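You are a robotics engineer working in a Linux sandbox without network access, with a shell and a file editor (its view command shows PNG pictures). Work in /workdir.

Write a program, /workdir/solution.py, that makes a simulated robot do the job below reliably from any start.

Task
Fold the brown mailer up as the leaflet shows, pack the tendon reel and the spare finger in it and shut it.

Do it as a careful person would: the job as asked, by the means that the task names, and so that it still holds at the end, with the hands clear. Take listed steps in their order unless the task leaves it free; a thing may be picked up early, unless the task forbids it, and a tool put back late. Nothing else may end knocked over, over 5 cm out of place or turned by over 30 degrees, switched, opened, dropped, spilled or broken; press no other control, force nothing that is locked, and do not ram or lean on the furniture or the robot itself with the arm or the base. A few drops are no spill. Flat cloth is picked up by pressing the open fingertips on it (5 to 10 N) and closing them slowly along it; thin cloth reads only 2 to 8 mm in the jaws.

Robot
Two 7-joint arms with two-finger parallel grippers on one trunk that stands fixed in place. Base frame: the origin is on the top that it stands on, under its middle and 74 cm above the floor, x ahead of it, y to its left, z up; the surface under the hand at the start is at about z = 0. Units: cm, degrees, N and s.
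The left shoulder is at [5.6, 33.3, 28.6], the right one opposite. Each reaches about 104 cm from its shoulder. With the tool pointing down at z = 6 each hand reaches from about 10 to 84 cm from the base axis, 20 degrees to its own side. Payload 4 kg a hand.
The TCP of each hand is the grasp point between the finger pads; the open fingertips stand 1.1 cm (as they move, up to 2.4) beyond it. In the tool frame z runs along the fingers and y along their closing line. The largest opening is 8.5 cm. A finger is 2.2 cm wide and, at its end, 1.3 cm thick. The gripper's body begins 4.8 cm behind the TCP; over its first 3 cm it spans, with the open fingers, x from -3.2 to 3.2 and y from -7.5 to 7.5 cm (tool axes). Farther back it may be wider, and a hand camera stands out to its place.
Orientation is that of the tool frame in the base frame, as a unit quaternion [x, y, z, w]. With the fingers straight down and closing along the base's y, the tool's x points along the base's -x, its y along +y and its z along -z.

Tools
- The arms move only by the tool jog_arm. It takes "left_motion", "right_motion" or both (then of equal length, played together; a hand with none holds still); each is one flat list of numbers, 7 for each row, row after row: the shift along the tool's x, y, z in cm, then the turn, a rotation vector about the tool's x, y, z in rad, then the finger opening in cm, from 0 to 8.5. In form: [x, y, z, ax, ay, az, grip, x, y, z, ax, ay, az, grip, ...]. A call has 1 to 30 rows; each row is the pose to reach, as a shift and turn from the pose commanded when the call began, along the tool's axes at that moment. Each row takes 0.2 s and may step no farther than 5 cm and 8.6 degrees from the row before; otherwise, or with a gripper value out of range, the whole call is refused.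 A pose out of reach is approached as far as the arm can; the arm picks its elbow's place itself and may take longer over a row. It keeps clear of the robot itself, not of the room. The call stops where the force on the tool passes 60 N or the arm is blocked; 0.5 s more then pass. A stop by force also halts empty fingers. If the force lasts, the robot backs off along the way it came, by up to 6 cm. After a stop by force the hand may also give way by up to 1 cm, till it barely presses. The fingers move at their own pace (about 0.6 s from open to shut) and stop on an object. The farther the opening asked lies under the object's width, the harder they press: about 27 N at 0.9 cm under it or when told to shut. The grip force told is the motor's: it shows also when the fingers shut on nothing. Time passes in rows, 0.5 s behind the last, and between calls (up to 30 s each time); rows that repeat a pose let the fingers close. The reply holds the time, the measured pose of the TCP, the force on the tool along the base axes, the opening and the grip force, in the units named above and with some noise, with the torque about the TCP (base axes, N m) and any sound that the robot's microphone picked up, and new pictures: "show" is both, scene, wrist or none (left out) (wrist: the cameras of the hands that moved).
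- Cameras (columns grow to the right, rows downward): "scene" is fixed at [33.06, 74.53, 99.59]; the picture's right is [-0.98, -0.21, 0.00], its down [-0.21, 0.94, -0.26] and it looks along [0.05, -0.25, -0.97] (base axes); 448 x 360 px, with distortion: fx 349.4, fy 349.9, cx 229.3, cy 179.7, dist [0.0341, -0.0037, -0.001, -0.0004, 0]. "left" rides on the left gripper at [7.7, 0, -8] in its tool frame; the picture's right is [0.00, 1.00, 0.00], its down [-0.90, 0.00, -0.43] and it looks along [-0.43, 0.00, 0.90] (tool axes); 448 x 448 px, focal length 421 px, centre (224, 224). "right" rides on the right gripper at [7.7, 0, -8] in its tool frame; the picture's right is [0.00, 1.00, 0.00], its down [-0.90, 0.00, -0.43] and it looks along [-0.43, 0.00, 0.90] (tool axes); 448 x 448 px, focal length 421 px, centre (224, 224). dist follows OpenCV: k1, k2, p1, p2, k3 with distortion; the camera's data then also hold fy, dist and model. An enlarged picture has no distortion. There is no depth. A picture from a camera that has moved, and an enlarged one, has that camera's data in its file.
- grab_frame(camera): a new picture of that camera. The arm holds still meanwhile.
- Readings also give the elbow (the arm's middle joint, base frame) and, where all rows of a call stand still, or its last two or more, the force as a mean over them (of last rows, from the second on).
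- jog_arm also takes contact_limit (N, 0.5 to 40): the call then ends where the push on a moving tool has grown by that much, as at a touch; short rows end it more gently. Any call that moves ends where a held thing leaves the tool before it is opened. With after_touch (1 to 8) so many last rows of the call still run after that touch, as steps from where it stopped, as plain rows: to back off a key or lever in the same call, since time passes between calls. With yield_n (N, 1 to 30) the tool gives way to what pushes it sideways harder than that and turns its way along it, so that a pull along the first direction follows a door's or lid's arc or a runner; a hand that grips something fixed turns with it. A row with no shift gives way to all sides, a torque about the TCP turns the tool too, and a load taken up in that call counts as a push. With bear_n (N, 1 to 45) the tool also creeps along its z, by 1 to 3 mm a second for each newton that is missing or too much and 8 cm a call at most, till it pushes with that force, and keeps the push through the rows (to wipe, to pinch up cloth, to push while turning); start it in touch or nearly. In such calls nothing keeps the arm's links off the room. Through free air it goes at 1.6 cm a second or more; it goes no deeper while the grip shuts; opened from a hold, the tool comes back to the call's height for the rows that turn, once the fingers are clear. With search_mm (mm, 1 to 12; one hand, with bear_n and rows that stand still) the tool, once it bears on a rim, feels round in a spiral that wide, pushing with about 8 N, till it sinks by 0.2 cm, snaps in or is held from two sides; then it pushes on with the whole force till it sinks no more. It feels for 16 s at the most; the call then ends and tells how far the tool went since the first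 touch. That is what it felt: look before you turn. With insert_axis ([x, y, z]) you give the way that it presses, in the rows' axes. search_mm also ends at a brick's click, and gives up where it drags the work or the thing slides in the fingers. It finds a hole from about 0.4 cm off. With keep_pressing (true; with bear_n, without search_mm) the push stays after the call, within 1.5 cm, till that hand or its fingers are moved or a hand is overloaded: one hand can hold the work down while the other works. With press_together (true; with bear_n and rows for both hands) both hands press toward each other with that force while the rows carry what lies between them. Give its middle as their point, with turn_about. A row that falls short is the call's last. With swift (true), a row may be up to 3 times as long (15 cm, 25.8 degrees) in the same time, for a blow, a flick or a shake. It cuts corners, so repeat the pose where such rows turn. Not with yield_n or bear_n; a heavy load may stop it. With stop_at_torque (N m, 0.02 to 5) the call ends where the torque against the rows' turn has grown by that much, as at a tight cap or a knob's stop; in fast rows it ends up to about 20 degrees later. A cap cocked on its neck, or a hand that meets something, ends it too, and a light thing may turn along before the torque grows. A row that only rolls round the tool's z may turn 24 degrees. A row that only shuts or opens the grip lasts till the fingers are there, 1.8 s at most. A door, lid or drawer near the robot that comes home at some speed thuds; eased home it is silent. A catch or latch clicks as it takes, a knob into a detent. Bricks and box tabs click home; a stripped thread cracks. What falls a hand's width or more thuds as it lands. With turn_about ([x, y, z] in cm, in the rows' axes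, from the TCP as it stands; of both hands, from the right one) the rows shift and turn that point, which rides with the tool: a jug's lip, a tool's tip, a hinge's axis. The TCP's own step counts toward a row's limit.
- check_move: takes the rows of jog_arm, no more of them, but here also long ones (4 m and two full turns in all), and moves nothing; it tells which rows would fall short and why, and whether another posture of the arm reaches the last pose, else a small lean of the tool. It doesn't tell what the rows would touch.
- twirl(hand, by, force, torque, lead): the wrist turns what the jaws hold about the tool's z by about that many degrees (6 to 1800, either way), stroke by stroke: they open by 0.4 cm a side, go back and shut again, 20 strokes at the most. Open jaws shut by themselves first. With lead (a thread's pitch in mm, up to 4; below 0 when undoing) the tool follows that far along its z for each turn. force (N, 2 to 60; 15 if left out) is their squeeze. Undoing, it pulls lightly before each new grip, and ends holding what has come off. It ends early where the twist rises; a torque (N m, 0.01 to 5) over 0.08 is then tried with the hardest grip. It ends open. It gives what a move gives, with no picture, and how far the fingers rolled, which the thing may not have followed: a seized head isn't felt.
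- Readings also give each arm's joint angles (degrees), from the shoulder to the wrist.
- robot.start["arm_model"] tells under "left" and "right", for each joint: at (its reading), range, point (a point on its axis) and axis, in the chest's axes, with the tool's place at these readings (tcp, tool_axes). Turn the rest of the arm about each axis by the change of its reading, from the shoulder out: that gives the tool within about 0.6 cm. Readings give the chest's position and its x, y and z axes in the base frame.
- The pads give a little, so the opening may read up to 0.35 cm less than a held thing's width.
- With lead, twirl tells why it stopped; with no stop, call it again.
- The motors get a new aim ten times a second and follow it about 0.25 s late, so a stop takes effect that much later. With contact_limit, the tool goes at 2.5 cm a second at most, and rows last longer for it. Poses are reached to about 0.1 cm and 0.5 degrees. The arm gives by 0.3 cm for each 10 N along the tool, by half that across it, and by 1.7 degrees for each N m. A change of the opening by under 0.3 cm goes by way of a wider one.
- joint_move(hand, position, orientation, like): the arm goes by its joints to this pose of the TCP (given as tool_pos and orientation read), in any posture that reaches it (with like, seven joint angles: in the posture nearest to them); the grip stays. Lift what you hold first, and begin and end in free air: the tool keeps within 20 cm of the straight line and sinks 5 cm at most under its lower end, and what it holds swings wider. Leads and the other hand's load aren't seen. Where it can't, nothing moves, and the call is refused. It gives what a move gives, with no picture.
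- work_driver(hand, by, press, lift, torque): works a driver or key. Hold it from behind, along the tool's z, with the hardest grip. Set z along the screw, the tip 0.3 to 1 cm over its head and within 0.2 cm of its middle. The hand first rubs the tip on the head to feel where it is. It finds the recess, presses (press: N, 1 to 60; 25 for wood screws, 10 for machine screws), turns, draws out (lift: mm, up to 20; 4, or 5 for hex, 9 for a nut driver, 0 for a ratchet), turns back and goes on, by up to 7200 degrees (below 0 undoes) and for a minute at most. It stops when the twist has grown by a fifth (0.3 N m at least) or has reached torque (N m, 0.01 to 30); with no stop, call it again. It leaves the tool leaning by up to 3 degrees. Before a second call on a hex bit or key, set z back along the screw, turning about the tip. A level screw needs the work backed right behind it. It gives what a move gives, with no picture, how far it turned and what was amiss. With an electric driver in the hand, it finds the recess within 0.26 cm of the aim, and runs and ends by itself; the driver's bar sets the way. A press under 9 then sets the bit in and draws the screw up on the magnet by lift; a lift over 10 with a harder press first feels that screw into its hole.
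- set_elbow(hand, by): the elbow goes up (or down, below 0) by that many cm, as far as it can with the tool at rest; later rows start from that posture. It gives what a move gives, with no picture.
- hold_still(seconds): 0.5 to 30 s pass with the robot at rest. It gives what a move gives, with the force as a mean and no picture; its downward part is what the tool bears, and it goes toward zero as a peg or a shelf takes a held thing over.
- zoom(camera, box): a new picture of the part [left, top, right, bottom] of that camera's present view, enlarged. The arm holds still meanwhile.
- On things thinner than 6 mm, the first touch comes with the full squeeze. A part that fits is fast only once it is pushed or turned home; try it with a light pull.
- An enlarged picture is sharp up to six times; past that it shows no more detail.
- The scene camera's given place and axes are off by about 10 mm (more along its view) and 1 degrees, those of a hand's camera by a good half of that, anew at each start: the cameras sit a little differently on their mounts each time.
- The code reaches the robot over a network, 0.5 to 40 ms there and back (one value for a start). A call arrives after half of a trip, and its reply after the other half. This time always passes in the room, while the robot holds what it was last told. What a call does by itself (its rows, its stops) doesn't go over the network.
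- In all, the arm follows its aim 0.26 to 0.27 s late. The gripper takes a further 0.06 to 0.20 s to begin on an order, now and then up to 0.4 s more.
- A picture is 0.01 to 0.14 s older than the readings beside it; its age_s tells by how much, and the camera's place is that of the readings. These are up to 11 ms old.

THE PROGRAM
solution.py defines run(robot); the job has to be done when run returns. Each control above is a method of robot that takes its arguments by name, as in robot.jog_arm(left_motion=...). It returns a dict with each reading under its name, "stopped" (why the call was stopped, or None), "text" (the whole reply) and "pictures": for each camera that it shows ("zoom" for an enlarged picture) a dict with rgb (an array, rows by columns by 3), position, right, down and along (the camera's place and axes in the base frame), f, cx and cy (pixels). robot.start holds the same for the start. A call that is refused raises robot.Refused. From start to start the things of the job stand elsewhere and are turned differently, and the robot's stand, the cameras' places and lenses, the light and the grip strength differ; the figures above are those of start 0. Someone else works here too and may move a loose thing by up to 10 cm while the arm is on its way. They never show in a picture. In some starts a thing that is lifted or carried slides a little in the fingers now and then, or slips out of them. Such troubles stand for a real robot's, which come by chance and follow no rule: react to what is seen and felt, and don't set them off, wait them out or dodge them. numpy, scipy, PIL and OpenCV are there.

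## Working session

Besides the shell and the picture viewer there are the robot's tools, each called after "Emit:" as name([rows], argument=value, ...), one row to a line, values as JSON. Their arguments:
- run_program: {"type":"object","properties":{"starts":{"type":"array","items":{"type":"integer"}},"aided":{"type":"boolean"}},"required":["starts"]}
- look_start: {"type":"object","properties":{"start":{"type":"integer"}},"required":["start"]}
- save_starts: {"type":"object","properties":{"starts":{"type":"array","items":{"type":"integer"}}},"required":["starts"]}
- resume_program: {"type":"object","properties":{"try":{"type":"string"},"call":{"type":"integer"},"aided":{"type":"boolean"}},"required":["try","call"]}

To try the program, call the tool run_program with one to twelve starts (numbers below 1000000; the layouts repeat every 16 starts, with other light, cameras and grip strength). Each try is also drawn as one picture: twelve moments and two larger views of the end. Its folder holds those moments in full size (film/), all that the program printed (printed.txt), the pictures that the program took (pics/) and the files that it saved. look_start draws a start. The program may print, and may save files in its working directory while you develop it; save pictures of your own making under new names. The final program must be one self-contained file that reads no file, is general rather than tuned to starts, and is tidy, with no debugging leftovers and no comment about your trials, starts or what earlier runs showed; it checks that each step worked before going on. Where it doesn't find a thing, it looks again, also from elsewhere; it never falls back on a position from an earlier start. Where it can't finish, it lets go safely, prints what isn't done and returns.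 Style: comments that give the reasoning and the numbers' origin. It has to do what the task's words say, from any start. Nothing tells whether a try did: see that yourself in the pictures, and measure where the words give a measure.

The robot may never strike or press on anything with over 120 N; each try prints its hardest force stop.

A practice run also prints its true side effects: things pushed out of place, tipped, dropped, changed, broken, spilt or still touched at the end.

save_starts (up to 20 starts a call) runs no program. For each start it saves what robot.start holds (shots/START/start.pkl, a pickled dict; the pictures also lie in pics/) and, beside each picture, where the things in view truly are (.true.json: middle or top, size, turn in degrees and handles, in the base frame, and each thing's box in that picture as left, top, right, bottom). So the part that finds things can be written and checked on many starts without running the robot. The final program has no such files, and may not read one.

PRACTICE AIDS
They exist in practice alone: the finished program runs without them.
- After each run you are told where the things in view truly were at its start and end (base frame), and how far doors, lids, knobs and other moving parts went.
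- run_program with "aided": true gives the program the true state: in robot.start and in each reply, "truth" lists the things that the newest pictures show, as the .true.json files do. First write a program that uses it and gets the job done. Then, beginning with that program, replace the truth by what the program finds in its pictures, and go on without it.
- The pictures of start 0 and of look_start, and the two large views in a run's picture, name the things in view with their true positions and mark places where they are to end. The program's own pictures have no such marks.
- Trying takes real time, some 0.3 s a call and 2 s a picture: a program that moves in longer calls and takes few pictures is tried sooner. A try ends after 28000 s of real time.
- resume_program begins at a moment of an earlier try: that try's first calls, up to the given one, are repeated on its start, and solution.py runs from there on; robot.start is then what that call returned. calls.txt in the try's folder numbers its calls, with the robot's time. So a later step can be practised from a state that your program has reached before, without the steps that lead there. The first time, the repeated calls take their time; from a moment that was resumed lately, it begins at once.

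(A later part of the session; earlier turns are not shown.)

```bash
cd /workdir && cat src/b_strokes.py
```

```text
# ---------------------------------------------------------------------------- holds
# The blank weighs a quarter of a newton, so the second hand has to hold it for every bend.
# Two fingertips set apart keep it from pivoting.

Hold = namedtuple('Hold', 'kind side pose hover')


def backed_off(pose, by):
    return pose._replace(p=pose.p - pose.R[:, 2] * by)


def swivelled(pose, pivot, turn):
    return Pose(pivot + turn @ (pose.p - pivot), turn @ pose.R, pose.grip)


def press(kind, side, spot, yaw, lean, grip):
    """Both fingertips on a spot of the card; the tool leans about the line through them."""
    R = upright(yaw)
    R = leaned(R, R[:, 0], lean)
    tip = np.array(spot, float) + Z * PAD_X * abs(np.sin(np.radians(lean)))
    pose = Pose(tip - R[:, 2] * tip_z(grip), R, grip)
    return Hold(kind, side, pose, pose._replace(p=pose.p + Z * 2.5 - R[:, 2] * 2.5))


def _holds():
    holds = []
    leans = (-38, -20, 0, 20, 35)
    # One tip on the base, behind the reach of the overbent front wall, yet far enough from the
    # back crease that lifting the wall (3 N) cannot prise the base up.
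    for x, angle, turn, lean in itertools.product((-6.5, 0, 6.5), range(0, 181, 30), (-90, 90), leans):
        spot = np.array([x, 2.0, CARD]) + rot(Z, angle) @ X * 3.5
        if abs(spot[0]) <= 6.6:
            holds.append(press('base', None, spot, angle + turn, lean, 6.3))
    for side, s in SIGN.items():
        for yaw, lean in itertools.product(range(0, 360, 30), leans):
            grip = 5 + 1.8 * np.cos(np.radians(yaw)) ** 2        # the flap is wider than it is long
            holds.append(press('flap', side, (17.7 * s, 0, CARD), yaw, lean, grip))
        for yaw, lean in itertools.product((0, 180), (0, 15, 30, 45)):
            R = leaned(upright(yaw), s * X, lean)
            for x in (2.5, 4, 5.5):                               # beside the thumb notch
                pose = Pose(np.array([x * s, -HALF_Y, 3.0]) - R[:, 2] * tip_z(0), R, 0)
                holds.append(Hold('pinch', side, pose, backed_off(Pose(pose.p - Y * 1.0, R, 5.6), 7)))
        # On top of a finished side: the tips lie across its outer edge and leave the wing room to pass.
        for yaw, lean, y in itertools.product((0, 180), (18, 30, 42), (-1, -2)):
            R = leaned(upright(yaw), s * X, lean)
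            slope = R[:, 0] * np.sign(R[0, 0]) * s
            tip = np.array([(HALF_X + CARD / 2) * s, y, HEIGHT + CARD]) + slope * (PAD_X - 0.5 / abs(slope[0]))
            pose = Pose(tip - R[:, 2] * tip_z(4), R, 4)
            holds.append(Hold('rim', side, pose, pose._replace(p=pose.p + Z * 1.5 + s * X * 2.5)))
    return holds


HOLDS = _holds()


# ---------------------------------------------------------------------------- strokes
# A crease gives elastically up to 13 degrees, yields at 1 N cm for each cm of its length, and
# when let go keeps 0.56 of the largest bend.  So a flap that is to stand near 90 degrees is
# bent to about 145.  A stroke is a list of (pose of the tool, fold angles meanwhile).

KEEPS = 0.5
TIP_CORNERS = np.array([(i * x, j * y, z) for i in (1, -1) for j in (1, -1)
                        for x, y, z in ((PAD_X, PAD_Y, 2.4), (0.8, 1.4, 1.85))])


def low_corner(R, out, grip=0):
    """From the TCP to the lowest point of the fingertips' side that faces against `out`."""
    across = int(np.argmax(abs(out @ R[:, :2])))
    half = np.array([PAD_X, grip / 2 + PAD_Y])
    corner = -half * np.sign(R[2, :2].round(3))
    corner[across] = -half[across] * np.sign(out @ R[:, across])
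    return R @ np.append(corner, tip_z(grip))


def pushing(name, flat, folds, R):
    """The shut fingers just touching the outer face of a panel at a point of it."""
    normal = -placement(name, folds)[0][:, 2]
    corners = TIP_CORNERS @ R.T
    height = corners @ normal
    weights = np.exp((height.min() - height) / 0.35)             # hands over smoothly between corners
    offset = weights @ corners / weights.sum()
    return Pose(on_panel(name, flat, folds, 0) - offset + normal * (offset @ normal - height.min()), R, 0)


# A flat flap is started by friction on its free edge.  Long flaps bow under that push; `top` is
# the shape that the first lift ends in, and `rest` what the creases keep of it.
Lift = namedtuple('Lift', 'panel out reach push top rest')
LIFTS = {'front wall': Lift('front wall', -Y, HALF_Y + HEIGHT, 12, {'front wall': 40}, {'front wall': 17}),
         'back wall': Lift('tuck flap', Y, HALF_Y + HEIGHT + LID + TUCK, 4.5,
                           {'back wall': 7, 'lid': 29, 'tuck flap': 8}, {'lid': 6, 'tuck flap': 1})}
ON_PAD = 1.5                              # how far above the fingertip a raised edge is to ride


def swung(lift, folds, inward=0.):
    """From a flat flap's free edge to a point of its outer face, `inward` from that edge."""
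    name, reach = lift.panel, lift.reach - inward
    while PANELS[name].crease > reach:
        name = PANELS[name].parent
    return on_panel(name, lift.out[:2] * reach, folds, 0) - lift.out * lift.reach


def first_lift(lift, touching, folds):
    """The poses that start a flat flap: over the table beside its edge, on it, at the edge, and up."""
    beside = touching.p + lift.out * 1.3
    return [(touching._replace(p=p), folds) for p in (beside + Z * 3.5, beside, touching.p, touching.p + swung(lift, lift.top))]


def wall_stroke(name, folds, x, camera, sideways, forward):
    """Raise the front or the back wall by its free edge and overbend it.

    A fingertip pressed against the edge takes it along an arc by friction.  Once the flap is
    steep, the tip pushes its face.  The back wall is led by the far end of the lid, which bows
    meanwhile.  The tip stays there: sliding towards the wall would buckle the lid's crease.
    """
    lift, front = LIFTS[name], name == 'front wall'
    R = leaned(leaned(upright(camera), X, sideways), -lift.out, forward)
    touching = Pose(lift.out * lift.reach + X * x - low_corner(R, lift.out), R, 0)
    furthest = 143 if front else 134
    rest = {**folds, **({name: 74} if front else {name: 58, 'lid': 16})}

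    def at(angle, preload=0.):
        shape = {name: angle}
        if not front:
            shape['lid'] = np.interp(angle, [0, 9, 45, 65, 90], [6, 26, 29, 29, 20])
            shape['tuck flap'] = np.interp(angle, [0, 9, 50, 70], [1, 6, 6, 2])
        steep = ramp(sum(shape.values()), 80 + forward, 95 + forward)
        p = touching.p + swung(lift, shape, preload * (1 - steep) + ON_PAD * steep) + R[:, 2] * ON_PAD * (1 - steep) + Z * 0.2 * steep
        return touching._replace(p=p), {**folds, **shape}

    first = 17 if front else 0
    angles = np.arange(20, furthest, 7) if front else [1.5, 3, 5, 7, *np.arange(9, furthest, 5)]
    path = first_lift(lift, touching, folds) + [at(first, -1.0)] * 3 + [at(first)]
    path += [at(angle, 0.1 * ramp(angle, 65, 40)) for angle in angles] + [at(furthest)] * 5
    for angle in np.arange(furthest - 8, 61 if front else 45, -8):
        pose, shape = at(angle)
        path.append((pose, shape if angle > rest[name] else rest))
    return path + [(pose._replace(p=pose.p + lift.out + Z * 5), rest)]


def upright_stroke(folds, x, camera, sideways):
    """Set the back wall upright and the lid leaning back, out of the hands' way.

    A leaning wall holds its ears too high for the sides to roll over them.  The jaws take the
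    tuck flap deep enough to hold the lid as well, and use the lid as a push rod on the wall.
    """
    R = leaned(upright(camera), X, sideways)
    rest = {**folds, 'back wall': 88, 'lid': -43, 'left back ear': -46, 'right back ear': -46}

    def at(wall, lid, grip=0, further=0.):
        now = {**folds, 'back wall': wall, 'lid': lid}
        along = leaned(R, Y, 90 - wall - lid)
        tip = on_panel('lid', (x, 21.15 + TUCK - 6.6 - further), now)
        return Pose(tip - along[:, 2] * tip_z(0), along, grip), now

    first = folds['back wall'], folds['lid']
    path = [at(*first, OPEN, further) for further in (-8, -5, -2.5, 0)] + [at(*first, grip) for grip in (6, 4, 2, 0, 0, 0, 0)]
    path += [at(wall, np.interp(wall, [first[0], 70, 90, 150], [first[1], 2, -18, -60])) for wall in range(first[0] + 5, 147, 5)]
    path += [at(*state) for state in ((150, -60), (165, -75), (150, -66), (138, -60), (126, -54), (114, -48), (106, -45))]
    path += [at(106, -45, grip) for grip in (2, 4, 6, OPEN, OPEN)]
    return path + [(at(106, -45, OPEN, further)[0], rest) for further in (-4, -8)]


def flap_stroke(name, folds, yaw, outward, forward, twist, height=0, rising=0):
    """Push an ear or a wing round its upright crease with the shut fingers.

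    Ears are pushed low down, where the force has little leverage on their soft wall.  The path
    on a wing spirals inwards, so that friction takes the push off the lid's crease.
    """
    panel = PANELS[name]
    inward = Y if 'front' in name else -Y
    wing = 'wing' in name
    furthest = 158 if wing else 130
    axis = np.cross(panel.out, inward)
    rest = KEEPS * furthest

    def at(angle, pressing=True):
        radius = 4.3 - 0.8 * ramp(angle, 0, 60) if wing else 4.2 - 0.8 * ramp(angle, 10, 70)
        flat = (panel.out[0] * (panel.crease + radius), 17.0 if wing else -inward[1] * (HALF_Y + height))
        now = {**folds, name: angle}
        if pressing and 'back' in name:                           # the free wall gives a little under the push
            now['back wall'] += 8 * np.cos(np.radians(angle))
        R = leaned(upright(yaw + axis[2] * twist * angle), panel.out, outward - rising * ramp(angle, 10, 110))
        return pushing(name, flat, now, leaned(R, inward, forward)), {**now, name: angle if pressing else max(angle, rest)}

    first = min(folds.get(name, 0), 0)
    start = at(first, False)[0]
    start = start._replace(p=start.p - placement(name, folds)[0][:, 2] * 1.8)
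    back = [at(angle, False) for angle in np.arange(furthest - 12, rest - 22, -12)]
    return ([(backed_off(start, 5), folds), (start, folds)]
            + [at(angle) for angle in [*range(first, furthest, 10)] + [furthest] * 5]
            + back + [(backed_off(back[-1][0], 6), back[-1][1])])


def side_folds(side, folds, raised, rolled):
    """The outer wall pushes the ears in as it rises.  Of the double crease, the first one yields first."""
    ears = {f'{side} {end} ear': max(folds[f'{side} {end} ear'], raised) for end in ('front', 'back')}
    inner = max(min(0.4 * rolled, 14), rolled - 90)
    return {**folds, **ears, f'{side} outer wall': raised, f'{side} wall top': rolled - inner, f'{side} inner wall': inner}


def astride(R, out, x, y, height, grip):
    """The jaws closing along `out`, with the outer finger's pad at x and the tips at a height."""
    low = low_corner(R, out, grip)
    return Pose(out * (x - grip / 2) + Y * (y - low[1]) + Z * (height - low[2]), R, grip)


def side_point(side, folds, inward=0.):
    """Distance from the middle and height of a point on an inner wall's outer face."""
    point = on_panel(f'{side} inner wall', (SIGN[side] * (SIDE_END - inward), 0), folds, 0)
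    return point[0] * SIGN[side], point[2]


SIDE_TILT = 3.5                           # lifts a flat side's edge 1.8 cm off the table


def side_stroke(side, folds, y, camera, lean):
    """Raise a side's outer wall, while the holder tilts the card so that a finger gets below its edge.

    The double crease above the wall is only half as strong as its own, so a push on the free edge
    raises the inner wall instead.  That serves as a handle: the jaws shut on it and pull it up.
    """
    out, R, grip = SIGN[side] * X, leaned(upright(camera), Y, lean), 6.8
    below = 1.2                                                   # the tip, under the edge

    def edge(raised, rolled):
        return side_point(side, side_folds(side, folds, raised, rolled))

    def at(x, height, opening, raised, rolled):
        return astride(R, out, x, y, height, opening), side_folds(side, folds, raised, rolled)

    def lifting(rolled, away=0., up=0.):
        """At first the hand leans outwards, which keeps its inner finger above the outer wall."""
        x, z = edge(0, rolled)
        pose, now = at(x + away, z + up - below, grip, 0, rolled)
        return swivelled(pose, out * x + Z * z, rot(np.cross(Z, out), 18 * ramp(rolled, 40, 10))), now

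    path = [lifting(0, 1.2, 5), lifting(0, 1.2), lifting(0)] + [lifting(rolled, -0.1) for rolled in range(2, 47, 4)]
    (x, z), (shut_x, shut_z) = edge(0, 46), edge(0, 90)
    centre, depth = shut_x - CARD / 2, shut_z - (z - below)
    for share in (0.2, 0.4, 0.6, 0.8, 1, 1, 1, 1):
        opening = grip * (1 - share)
        path.append(at((x - grip / 2) * (1 - share) + centre * share + opening / 2, z - below, opening, 0, 45 + 45 * share))
    for raised in [*range(6, 91, 6), 90, 90, 90]:
        x, z = edge(raised, 90 - raised)
        path.append(at(x - CARD / 2, z - depth, 0, raised, 90 - raised))
    path += [at(x + 0.8 * opening, z - depth, opening, 90 - 6 * opening, 6 * opening) for opening in (1.7, 3.4, 5.1, grip, grip)]
    return path + [at(x + 0.8 * grip, z + 1.5, grip, 40, 36)]


def roll_stroke(side, folds, y, camera, lean):
    """Roll a raised side's inner wall over the ears and squeeze until its tab clicks home.

    One finger of the half open jaws leads the inner wall over.  By then the other one has come
    down outside the outer wall, and shutting the jaws finishes the fold.
    """
    out, R, grip = SIGN[side] * X, leaned(upright(camera), Y, lean), 4.6

    def leading(raised, rolled, away=0.):
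        now = side_folds(side, folds, raised, rolled)
        x, z = side_point(side, now, 2.3)
        slope = np.radians(raised + rolled)
        shoulder = max(0.68 * np.sin(slope) + 0.55 * np.cos(slope), 0) / max(np.sin(slope), 0.5)
        return astride(R, out, x + shoulder + away + PAD_Y + grip, y, z, grip), now

    def squeezing(opening, height, slack, rolled):
        x = HALF_X + CARD / 2 + slack - max(0.84 - opening, 0) / 2
        return astride(R, out, x, y, height, opening), side_folds(side, folds, 90, rolled)

    start = leading(40, 36, 2)
    path = [(backed_off(start[0], 4), start[1]), start]
    path += [leading(*state) for state in ((40, 36), (45, 38), (50, 40), (54, 44), (58, 49), (62, 55), (65, 62), (68, 69), (70, 76),
                                           (72, 83), (74, 90), (75, 97), (77, 103))]
    path += [squeezing(*row) for row in ((grip, 5.8, 1.2, 96), (grip, 5.4, 0.6, 100), (grip, 4.7, 0.3, 110), (grip, 4.0, 0.3, 119),
                                         (4.2, 3.4, 0.3, 128), (3.4, 3.0, 0.3, 140), (2.6, 3.0, 0.3, 150),
                                         (1.8, 3.0, 0.2, 162), (1.2, 3.0, 0.1, 172))]
    path += [squeezing(0, 3.0, 0, 180)] * 6
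    opened = squeezing(3.0, 3.0, 1.08, 180)
    return path + [opened] * 3 + [(backed_off(opened[0], 7), opened[1])]


def tuck_stroke(folds, x, camera, sideways):
    """Bend the tuck flap by pressing on its top edge and leading that forward and down.

    The force then points at the lid's own crease, which stays unbent.
    """
    R = leaned(upright(camera), X, sideways)
    corner = low_corner(R, -Y)
    furthest = 140
    rest = KEEPS * furthest

    def at(angle, preload):
        now = {**folds, 'tuck flap': angle}
        on_edge = ramp(angle, 95, 75)                             # before that, mid-pad lies on the edge
        flat = (x, 21.15 + TUCK - preload - PAD_X * (1 - on_edge))
        return Pose(on_panel('tuck flap', flat, now, CARD / 2 * ramp(angle, 30, 0)) + Y * PAD_X * on_edge - corner, R, 0), now

    touching = at(0, 0)[0]
    path = [(touching._replace(p=touching.p + Z * height), folds) for height in (4, 1.2, 0)]
    path += [at(0, 0.15)] * 2 + [at(a, 0.2 + 0.2 * ramp(a, 5, 20) * ramp(a, 80, 50)) for a in range(4, furthest, 8)]
    path += [at(furthest, 0)] * 5
    path += [(at(a, 0)[0], {**folds, 'tuck flap': max(a, rest)}) for a in range(furthest - 12, 85, -12)]
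    return path + [(path[-1][0]._replace(p=path[-1][0].p + Z * 7), {**folds, 'tuck flap': rest})]


def shut_stroke(folds, x, camera, sideways):
    """Bring the lid down with one finger while the other keeps the tuck flap bent.

    The flap's edge only clears the front wall when it is bent past 107 degrees, more than it
    keeps by itself.  Lid and flap form a roof, and the jaws squeeze its two slopes.
    """
    R = leaned(upright(camera), X, sideways)

    def at(lid, tuck, reach, grip):
        """The rear fingertip's inner edge lies on the lid, `reach` from its crease."""
        now = {**folds, 'lid': lid, 'tuck flap': tuck}
        corner = R @ [-PAD_X * np.sign(round(R[2, 0], 3)), 0, tip_z(grip)] + Y * grip / 2
        return Pose(on_panel('lid', (x, 11.15 + reach), now, 0) - corner, R, grip), now

    loose = folds['tuck flap']
    start = at(0, loose, 7.8, OPEN)[0]
    start = start._replace(p=start.p + Y * 1.3)
    path = [(start._replace(p=start.p + Z * 7), folds), (start, folds)]
    path += [at(lid, loose, 7.8, OPEN) for lid in range(0, 41, 8)] + [at(40, loose, 7.8, g) for g in (7.4, 6.3, 5.2, 5.2)]
    path += [at(*row, 5.2) for row in ((43, 90, 7.0), (46, 103, 6.2), (49, 114, 5.2), (52, 121, 4.4), (56, 122, 4.2),
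                                       (60, 120, 4.4), (64, 118, 4.6), (68, 116, 4.8))]
    path += [at(68, 104, 4.8, g) for g in (6.3, 7.4, OPEN, OPEN)]
    path += [at(lid, 172 - lid if lid < 82 else 90, reach, OPEN) for lid, reach in ((73, 5), (78, 5.4), (83, 6), (87, 6.6), (90, 7))]
    shut = path[-1][1]
    return path + [path[-1]] * 4 + [(path[-1][0]._replace(p=path[-1][0].p + Z * 5), shut)]


# ---------------------------------------------------------------------------- steps

def some(items, count):
    """So many items spread evenly over a list, with both of its ends."""
    return [items[k] for k in np.linspace(0, len(items) - 1, count).round().astype(int)]


def stacked(poses):
    return Pose(*(np.array(part, float) for part in zip(*poses)))


class Step:
    """One bend, with all the strokes and holds that keep clear of the card and of each other."""

    def __init__(self, kind, subject, folds, touched, make, choices, may_hold):
        self.kind, self.subject, self.before = kind, subject, folds
        self.touched, self.make, self.choices, self.may_hold = touched, make, list(choices), may_hold
        self.after = make(*self.choices[0])[-1][1]
        self.strokes = None

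    def prepare(self):
        if self.strokes is not None:
            return self
        states = [folds for _, folds in self.make(*self.choices[0])]
        keys = sorted({0, 1, *some(range(2, len(states)), 14)})
        others = [name for name in PANELS if name not in self.touched]
        dots = {k: (raised_dots(states[k], self.touched), raised_dots(states[k], others)) for k in keys}
        self.strokes, room = [], []
        for choice in self.choices:
            stroke = [pose for pose, _ in self.make(*choice)]
            gap = 9
            for k in keys:
                # The links may graze the flap that is being pushed; it gives way.
                gap = min(gap, hand_gap(stroke[k], dots[k][0], slice(2, None)) + 0.6,
                          hand_gap(stroke[k], dots[k][1]), lowest_link(stroke[k]) - CARD)
                if gap < 0.3:
                    break
            else:
                self.strokes.append(stroke)
                room.append(gap)
        self.stroke_room = np.array(room)
        self.keys = stacked([stacked(some(stroke, 9)) for stroke in self.strokes])

        swept = np.concatenate([part for k in keys for part in dots[k]])
        self.holds, room = [], []
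        for hold in filter(self.may_hold, HOLDS):
            gripped = {'pinch': ['front wall'], 'rim': [f'{hold.side} {part}' for part in (
                'outer wall', 'wall top', 'inner wall', 'front ear', 'back ear')]}.get(hold.kind, [])
            rest = np.concatenate([raised_dots(states[k], set(PANELS) - set(gripped)) for k in keys]) if gripped else swept
            gap = min(hand_gap(hold.pose._replace(grip=hold.hover.grip), swept, slice(2, None)), hand_gap(hold.pose, rest) + 0.2,
                      hand_gap(hold.hover, np.concatenate(dots[0])), lowest_link(hold.pose) - CARD)
            if gap >= 0.3:
                self.holds.append(hold)
                room.append(gap)
        self.hold_room = np.array(room)
        self.hold_poses = stacked([hold.pose for hold in self.holds])
        holder = hand_balls(*self.hold_poses)[:, None]
        self.apart = np.array([balls_gap(hand_balls(*stacked(some(stroke, 16))), BALLS[:, 3], holder, BALLS[:, 3]).min(1)
                               for stroke in self.strokes])
        # A push that passes the holder at a distance twists the card under it; it slips near 130 N cm.
        self.twist = np.zeros_like(self.apart)
        if self.kind == 'wall':
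            tips = [poses.p + poses.R[..., 2] * 2 for poses in (stacked([stroke[2] for stroke in self.strokes]), self.hold_poses)]
            self.twist = abs(tips[0][:, None, 0] - tips[1][:, 0]) * LIFTS[self.subject].push
            self.apart = np.minimum(self.apart, (105 - self.twist) / 10)
        return self


def wall_step(name, folds):
    front = name == 'front wall'
    choices = itertools.product((-5.5, -2.6, 2.6, 5.5) if front else (-3.8, 3.8), (-90, 90), (0, -14, 14, -28, 28), (0, 10))
    touched = [name] if front else [name, 'lid', 'tuck flap']
    return Step('wall', name, folds, touched, lambda *choice: wall_stroke(name, folds, *choice), choices,
                lambda hold: hold.kind == ('base' if front else 'flap'))


def upright_step(folds):
    choices = itertools.product((-4, 0, 4), (0, 180), (0, -12, 12))
    return Step('upright', 'back wall', folds, ['back wall', 'lid', 'tuck flap'], lambda *choice: upright_stroke(folds, *choice),
                choices, lambda hold: hold.kind == 'flap')


def ear_step(side, end, folds):
    name = f'{side} {end} ear'
    if end == 'front':
        touched, choices = [name], itertools.product(range(0, 360, 45), (0, 18, 36), (0, -15, 15), (0, 0.35), [2.4])
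    else:                                                         # the hand has to reach in under the wing
        touched = [name, 'lid', f'{side} lid wing']
        choices = itertools.product(range(0, 360, 30), (36, 44, 52), (0, -15, 15), (0.15, 0.4), [2.3], (0, 28))
    return Step('ear', name, folds, touched, lambda *choice: flap_stroke(name, folds, *choice), choices,
                lambda hold: hold.kind == 'pinch')


def side_step(side, kind, folds):
    touched = [f'{side} {part}' for part in ('outer wall', 'wall top', 'inner wall', 'front ear', 'back ear')]
    choices = itertools.product((-2.4, 2.4) if kind == 'side' else (-1.2, 0, 1.2), (-90, 90), (0, -12, 12, -24, -36))
    stroke = side_stroke if kind == 'side' else roll_stroke
    return Step(kind, side, folds, touched, lambda *choice: stroke(side, folds, *choice), choices,
                lambda hold: hold.kind == 'pinch')


def wing_step(side, folds):
    name = f'{side} lid wing'
    choices = itertools.product(range(0, 360, 45), (0, 20, 40), (0, 15, 30, 45), (0, 0.3, 0.6))
    return Step('wing', name, folds, [name], lambda *choice: flap_stroke(name, folds, *choice), choices,
                lambda hold: hold.kind in ('pinch', 'rim'))


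def tuck_step(folds):
    choices = itertools.product((-3.5, 0, 3.5), (-90, 90), (0, -12, 12, -24, 24))
    return Step('tuck', 'tuck flap', folds, ['tuck flap'], lambda *choice: tuck_stroke(folds, *choice), choices,
                lambda hold: hold.kind in ('pinch', 'rim'))


def shut_step(folds):
    choices = itertools.product((-2.5, 0, 2.5), (0, 180), (0, -12, 12, -24, 24))
    return Step('shut', 'lid', folds, ['lid', 'tuck flap', 'front wall'], lambda *choice: shut_stroke(folds, *choice),
                choices, lambda hold: hold.kind == 'rim')


def leaflet_steps():
    """The bends in the leaflet's order; the packing comes before the first wing."""
    steps = []

    def add(make, *arguments):
        steps.append(make(*arguments, steps[-1].after if steps else {}))

    add(wall_step, 'front wall')
    add(wall_step, 'back wall')
    add(upright_step)
    steps[-1].after = {**steps[-1].after, 'front wall': 90}       # from here on it is held upright
    for side, end in itertools.product(SIGN, ('back', 'front')):
        add(ear_step, side, end)
    for side, kind in itertools.product(('right', 'left'), ('side', 'roll')):
        add(side_step, side, kind)
    for side in SIGN:
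        add(wing_step, side)
    add(tuck_step)
    add(shut_step)
    return steps
```

```bash
cd /workdir && cat src/c_plan.py
```

```text
# ---------------------------------------------------------------------------- the room

Table = namedtuple('Table', 'yaw low high')        # extent along its own axes; its +Y is towards the wall
Thing = namedtuple('Thing', 'site size')           # lying on the table: (x, y, yaw) and its box


def to_local(site, points):
    return (np.asarray(points, float) - [site[0], site[1], 0]) @ rot(Z, site[2])


def box_distance(points, low, high):
    beyond = np.maximum(np.subtract(low, points), points - high)
    return norm(np.maximum(beyond, 0)) + np.minimum(beyond.max(-1), 0)


def rod_distance(points, a, b, radius):
    a, b = np.array(a, float), np.array(b, float)
    along = np.clip((points - a) @ (b - a) / ((b - a) @ (b - a)), 0, 1)
    return norm(points - a - along[..., None] * (b - a)) - radius


class Room:
    """Distance to everything that must not be touched, kept on a grid."""
    CORNER, CELL, SHAPE = np.array([-66, -105, 0.]), 1.5, (112, 141, 56)

    def __init__(self, table, leaflet):
        self.table = table
        self.points = p = self.CORNER + np.moveaxis(np.indices(self.SHAPE, 'f4'), 0, -1) * self.CELL
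        far = 300
        parts = [rod_distance(p, shoulder - 40 * Z, shoulder, 4.7) for shoulder in SHOULDER.values()]
        parts += [np.maximum(norm(p[..., :2] + (1.5, 0)) - 4.6, p[..., 2] - 9),   # the trunk's foot,
                  box_distance(p, (-12, -3, 8), (8, 3, 13)),                   # its bracket
                  rod_distance(p, (-1, 0, 10), (-22, 0, 75), 3.5)]            # and its pole
        q = to_local(leaflet, p)                                              # an easel leaning back
        parts.append(np.maximum(box_distance(q, (-21.3, -9.8, -9), (21.3, far, 27)),
                                -(q[..., 1] + 9.8) * 0.87 + q[..., 2] * 0.49))
        # The wall is behind the table, and other furniture, with things on it, may stand at its ends.
        q = to_local((0, 0, table.yaw), p)
        parts.append(table.high[1] + 1 - q[..., 1])
        end = np.minimum(table.high[0] - q[..., 0], q[..., 0] - table.low[0])
        parts += [np.maximum(end + 3, q[..., 2] - 20), np.maximum(end + 10, q[..., 2] - 38)]
        self.fixed = self.grid = np.minimum.reduce(parts).astype('f4')

    def set_things(self, things):
        self.grid = self.fixed.copy()
        for thing in things:
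            q = to_local(thing.site, self.points[:, :, :12])
            half = np.array(thing.size) / 2
            near = box_distance(q, -half * [1, 1, 9], half * [1, 1, 2])
            self.grid[:, :, :12] = np.minimum(self.grid[:, :, :12], near)

    def gap(self, points):
        index = np.moveaxis((np.asarray(points) - self.CORNER) / self.CELL, -1, 0)
        return ndimage.map_coordinates(self.grid, index, order=1, mode='nearest')

    def arm_gap(self, balls):
        """The two balls next to the shoulder are left out: they always overlap its own column."""
        keep = np.r_[:len(BALLS) + 5, -3:0]
        return (self.gap(balls[..., keep, :]) - ARM_RADII[keep]).min(-1)

    def on_table(self, points):
        """How far inside the table's edge."""
        q = to_local((0, 0, self.table.yaw), points)[..., :2]
        return np.minimum(q - self.table.low, self.table.high - q).min(-1)


# ---------------------------------------------------------------------------- choosing strokes and sites

def placed(sites, poses):
    """Poses of the mailer frame in the base frame, for one site or an array of them."""
    sites = np.asarray(sites, float)
    sites = sites.reshape(sites.shape[:-1] + (1,) * (np.ndim(poses.p) - 1) + (3,))
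    turn = rot(Z, sites[..., 2])
    return Pose(apply(turn, poses.p) + sites * [1, 1, 0], turn @ poses.R, poses.grip)


def comfort(room, hand, poses):
    """Least margin of each pose, to the joints' limits and (less 1 cm) to the room."""
    ease = posture(hand, poses.p, poses.R)[2]
    fine = ease > 0
    balls = arm_balls(hand, poses.p[fine], poses.R[fine], np.broadcast_to(poses.grip, ease.shape)[fine])[0]
    ease[fine] = np.minimum(ease[fine], room.arm_gap(balls) - 1)
    return ease


def margins(room, step, sites, worker):
    """Margins of all of a step's strokes and holds at these sites; over 3 cm is as good as any."""
    strokes = comfort(room, worker, placed(sites, step.keys)).min(-1)
    holding = placed(sites, step.hold_poses)
    holds = np.minimum(comfort(room, OTHER[worker], holding), room.on_table(holding.p + holding.R[..., 2] * 2) - 4.5)
    return (np.minimum(strokes, np.minimum(3 * step.stroke_room, 3)),
            np.minimum(holds, np.minimum(3 * step.hold_room, 3)))


def best_margin(room, step, sites):
    """For each site, the margin of the step's best pair of stroke and hold."""
    best = np.full(len(sites), -9.)
    for worker, k in itertools.product(HANDS, range(0, len(sites), 100)):
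        strokes, holds = margins(room, step.prepare(), sites[k:k + 100], worker)
        pairs = np.minimum(np.minimum(strokes[:, :, None], holds[:, None]), 2 * step.apart)
        best[k:k + 100] = np.maximum(best[k:k + 100], pairs.max((1, 2)))
    return best


Plan = namedtuple('Plan', 'margin worker stroke hold')


def plans(room, step, site, held=None):
    """The ways to do a step where the mailer lies, best first; `held` is the (hand, hold) in use."""
    options = []
    for worker in HANDS:
        strokes, holds = margins(room, step.prepare(), site, worker)
        pairs = np.minimum(np.minimum(strokes[:, None], holds), 2 * step.apart)
        merit = pairs + 0.15 * (strokes[:, None] + holds + np.minimum(step.apart, 4)) - step.twist / 60
        merit -= 0.03 * lean_of(step.keys.R[:, 2, None]) + 0.01 * lean_of(step.hold_poses.R)   # upright is surer
        merit += [held is not None and held[0] != worker and held[1] is hold for hold in step.holds]
        options += [(-merit[i, j], pairs[i, j], worker, i, j) for i, j in zip(*np.nonzero(pairs > 0))]
    for _, margin, worker, i, j in sorted(options)[:400]:
        working = arm_balls(worker, *placed(site, Pose(*(part[i] for part in step.keys))))[0]
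        holding = arm_balls(OTHER[worker], *placed(site, step.holds[j].pose))[0]
        links = slice(len(BALLS) - 2, None)
        if min(balls_gap(working, ARM_RADII, holding[links], ARM_RADII[links]).min(),
               balls_gap(working[:, links], ARM_RADII[links], holding, ARM_RADII).min()) > 2.5:
            yield Plan(margin, worker, step.strokes[i], step.holds[j])


class Slides:
    """All the sites that the card can be slid to without brushing anything, and the ways there."""
    REACH, CELL, TURN = 32, 1.0, 5

    def __init__(self, room, site, folds):
        self.room = room
        rim = np.concatenate([on_panel(name, along_outline(panel.outline, 3), folds) for name, panel in PANELS.items()])
        self.rim = rim[np.unique((rim / 1.5).round(), axis=0, return_index=True)[1]]
        steps = np.arange(-self.REACH, self.REACH + 1) * self.CELL
        # A flat blank can only be drawn along under the fingertips, which does not turn it.
        turns = np.arange(0, 360, self.TURN) if 'front wall' in folds else [0]
        self.sites = site + np.stack(np.meshgrid(steps, steps, turns, indexing='ij'), -1)
        # A card that starts close to something may keep that distance at first.
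        self.start = np.array(site, float)
        self.least = min(self.clearance(self.start) - 0.15, 1.2)
        free = np.stack([self.is_free(layer) for layer in np.moveaxis(self.sites, 2, 0)], -1)
        index = np.arange(free.size).reshape(free.shape)
        links = []
        for move in itertools.product((-1, 0, 1), repeat=3):
            if move > (0, 0, 0) and abs(move[2]) < len(turns):
                neighbour = np.roll(index, move, (0, 1, 2))
                both = free & free.flat[neighbour]
                both[[0, -1]] = both[:, [0, -1]] = False
                cost = norm(np.multiply(move, (self.CELL, self.CELL, self.TURN * 0.2)))
                links.append((index[both], neighbour[both], np.full(both.sum(), cost)))
        a, b, cost = map(np.concatenate, zip(*links))
        self.cost, self.previous = dijkstra(sparse.csr_matrix((cost, (a, b)), shape=(free.size,) * 2), False,
                                            index[self.REACH, self.REACH, 0], return_predecessors=True)
        self.coarse = (index[2::3, 2::3, ::2] if len(turns) > 1 else index[::2, ::2]).ravel()
        self.sites = self.sites.reshape(-1, 3)

    def clearance(self, sites):
        return self.room.gap(placed(sites, Pose(self.rim, np.eye(3), 0)).p).min(-1)

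    def is_free(self, sites):
        corners = placed(sites, Pose(np.pad(PANELS['base'].outline, ((0, 0), (0, 1))), np.eye(3), 0)).p
        support = self.room.on_table(corners)
        away = norm((sites - self.start)[..., :2]) + abs(wrap((sites - self.start)[..., 2])) * 0.2
        free = (support.mean(-1) > 4) | (away < 6)
        free[free] = self.clearance(sites[free]) > np.minimum(self.least + 0.08 * away[free], 1.2)
        return free

    def route(self, goal):
        """Sites along the way to one of self.sites, with the grid's stairs cut off."""
        cells = [goal]
        while self.previous[cells[-1]] >= 0:
            cells.append(self.previous[cells[-1]])
        sites = self.sites[cells[::-1]]
        sites[:, 2] = np.unwrap(sites[:, 2], period=360)
        route, k = [sites[0]], 0
        while k < len(sites) - 1:
            for j in range(len(sites) - 1, k, -1):
                line = np.linspace(sites[k], sites[j], j - k + 1)[1:]
                if j == k + 1 or self.is_free(line).all():
                    break
            route += list(line)
            k = j
        return np.array(route)


def better_sites(room, slides, steps):
    """Indices of reachable sites that suit the longest run of the coming steps, best first."""
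    cells = slides.coarse[np.isfinite(slides.cost[slides.coarse])]
    cells = cells[slides.clearance(slides.sites[cells]) > min(slides.least, 1.2)]
    least, runs = np.full(len(cells), 2.), []
    for step in steps:
        least = np.minimum(least, best_margin(room, step, slides.sites[cells]))
        cells, least = cells[least > 0.4], least[least > 0.4]
        if not len(cells):
            break
        order = np.argsort(slides.cost[cells] * 0.02 - least)
        runs.append(cells[order[:12]])
        cells, least = cells[order[:900]], least[order[:900]]
    return [cell for run in runs[::-1] for cell in run]


# ---------------------------------------------------------------------------- ways through free air

def polar(hand, pose):
    """A pose as heading and distance from the arm's column, height, lean (2) and roll.

    Straight lines in these numbers never turn the camera through the column's direction, where
    the last joint ends.
    """
    offset, axis = pose.p - SHOULDER[hand], pose.R[:, 2]
    lean = lean_of(pose.R) * -axis[:2] / (norm(axis[:2]) + 1e-12)
    straight = leaned(pose.R, lean + 1e-12, -norm(lean))
    return np.array([heading(offset), norm(offset[:2]), pose.p[2], *lean, wrap(heading(straight[:, 0]) - heading(offset))])


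def from_polar(hand, rows, grip):
    rows = np.asarray(rows, float)
    p = SHOULDER[hand] * [1, 1, 0] + rot(Z, rows[:, 0])[..., 0] * rows[:, 1:2] + rows[:, 2:3] * Z
    lean = Rotation.from_rotvec(np.radians(np.stack([-rows[:, 4], rows[:, 3], 0 * rows[:, 0]], -1))).as_matrix()
    return Pose(p, lean @ upright(rows[:, 0] + rows[:, 5]), np.full(len(rows), grip))


POLAR_CM = np.array([0.75, 1, 1, 0.5, 0.5, 0.4])                 # what a unit of each is worth as a way


def air_route(room, hand, start, goal, other_balls, card_dots, load=()):
    """Poses from start to goal that keep clear of everything, or None.

    Tried in turn: straight, up and over, and by way of random poses.  `load` are balls (x, y, z,
    radius) in the tool frame.  Next to its ends a way need be no roomier than they are.
    """
    a, b = polar(hand, start), polar(hand, goal)
    load = np.reshape(load, (-1, 4))

    def rough(poses):
        balls, ease = arm_balls(hand, *poses)
        gaps = [ease + 1.5, room.arm_gap(balls), balls_gap(balls, ARM_RADII, other_balls, ARM_RADII) - 0.5,
                (balls[..., 2] - ARM_RADII).min(-1) - 0.5]
        if len(load):
            carried = poses.p[:, None] + load[:, :3] @ np.swapaxes(poses.R, -1, -2)
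            gaps += [(room.gap(carried) - load[:, 3]).min(-1), balls_gap(carried, load[:, 3], card_dots, np.zeros(len(card_dots))),
                     balls_gap(carried, load[:, 3], other_balls, ARM_RADII)]
        return np.array(gaps)

    def fine(poses):
        return np.array([hand_gap(Pose(*pose), card_dots) for pose in zip(*poses)])

    def candidates():
        yield [a, b]
        for height in (max(a[2], b[2]) + 3, 14, 20, 26, 32, 38):
            up = [np.r_[end[:2], max(end[2], height), end[3:]] for end in (a, b)]
            yield [a, *up, b]
            yield [a, up[0], np.r_[(a[0] + b[0]) / 2, 42, height, 0, 0, (a[5] + b[5]) / 2], up[1], b]
        random = np.random.default_rng(0)
        for k in range(600):
            spread = np.array([14, 8, 6, 12, 12, 25]) * (0.5 + k / 400)
            ends = [polar(hand, backed_off(end, random.uniform(0, 9))) + [0, 0, random.uniform(0, 8), 0, 0, 0]
                    for end in (start, goal)]
            vias = [ends[0] + (ends[1] - ends[0]) * share + random.normal(size=6) * spread + [0, 0, 8, 0, 0, 0]
                    for share in ((0.5,) if k % 2 else (0.25, 0.75))]
            yield [a, ends[0], *vias, ends[1], b]

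    at_ends = from_polar(hand, [a, b], goal.grip)
    rough_ends, fine_ends = rough(at_ends), fine(at_ends)
    for corners in candidates():
        rows = np.concatenate([[a]] + [np.linspace(u, v, int(norm((v - u) * POLAR_CM) / 1.5) + 2)[1:]
                                       for u, v in zip(corners, corners[1:])])
        gone = np.r_[0, np.cumsum(norm(np.diff(rows, axis=0) * POLAR_CM))]

        def wanted(ends):
            return np.minimum(np.minimum(ends[..., :1] + 0.05 * gone, ends[..., 1:] + 0.05 * (gone[-1] - gone)), 1.6) - 0.15

        poses = from_polar(hand, rows, goal.grip)
        if (rough(poses) >= wanted(rough_ends)).all() and (fine(poses) >= wanted(fine_ends)).all():
            return [Pose(*pose) for pose in zip(*poses)][1:]
    return None


def resting_poses(room, hand, near, avoid):
    """High, upright poses for an idle hand that keep clear of these arm balls, nearest first."""
    rows = np.array(list(itertools.product(range(-150, 151, 12), (30, 38, 46, 54), (27, 34), [0], [0], (-90, 0, 90))))
    poses = from_polar(hand, rows, near.grip)
    balls = arm_balls(hand, *poses)[0]
    margin = np.minimum(comfort(room, hand, poses), balls_gap(balls[:, None], ARM_RADII, avoid, ARM_RADII).min(1) / 2.5)
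    cost = norm((rows - polar(hand, near)) * POLAR_CM) - 12 * np.minimum(margin, 4)
    return [Pose(*(part[k] for part in poses)) for k in np.argsort(cost) if margin[k] > 1.5]
```

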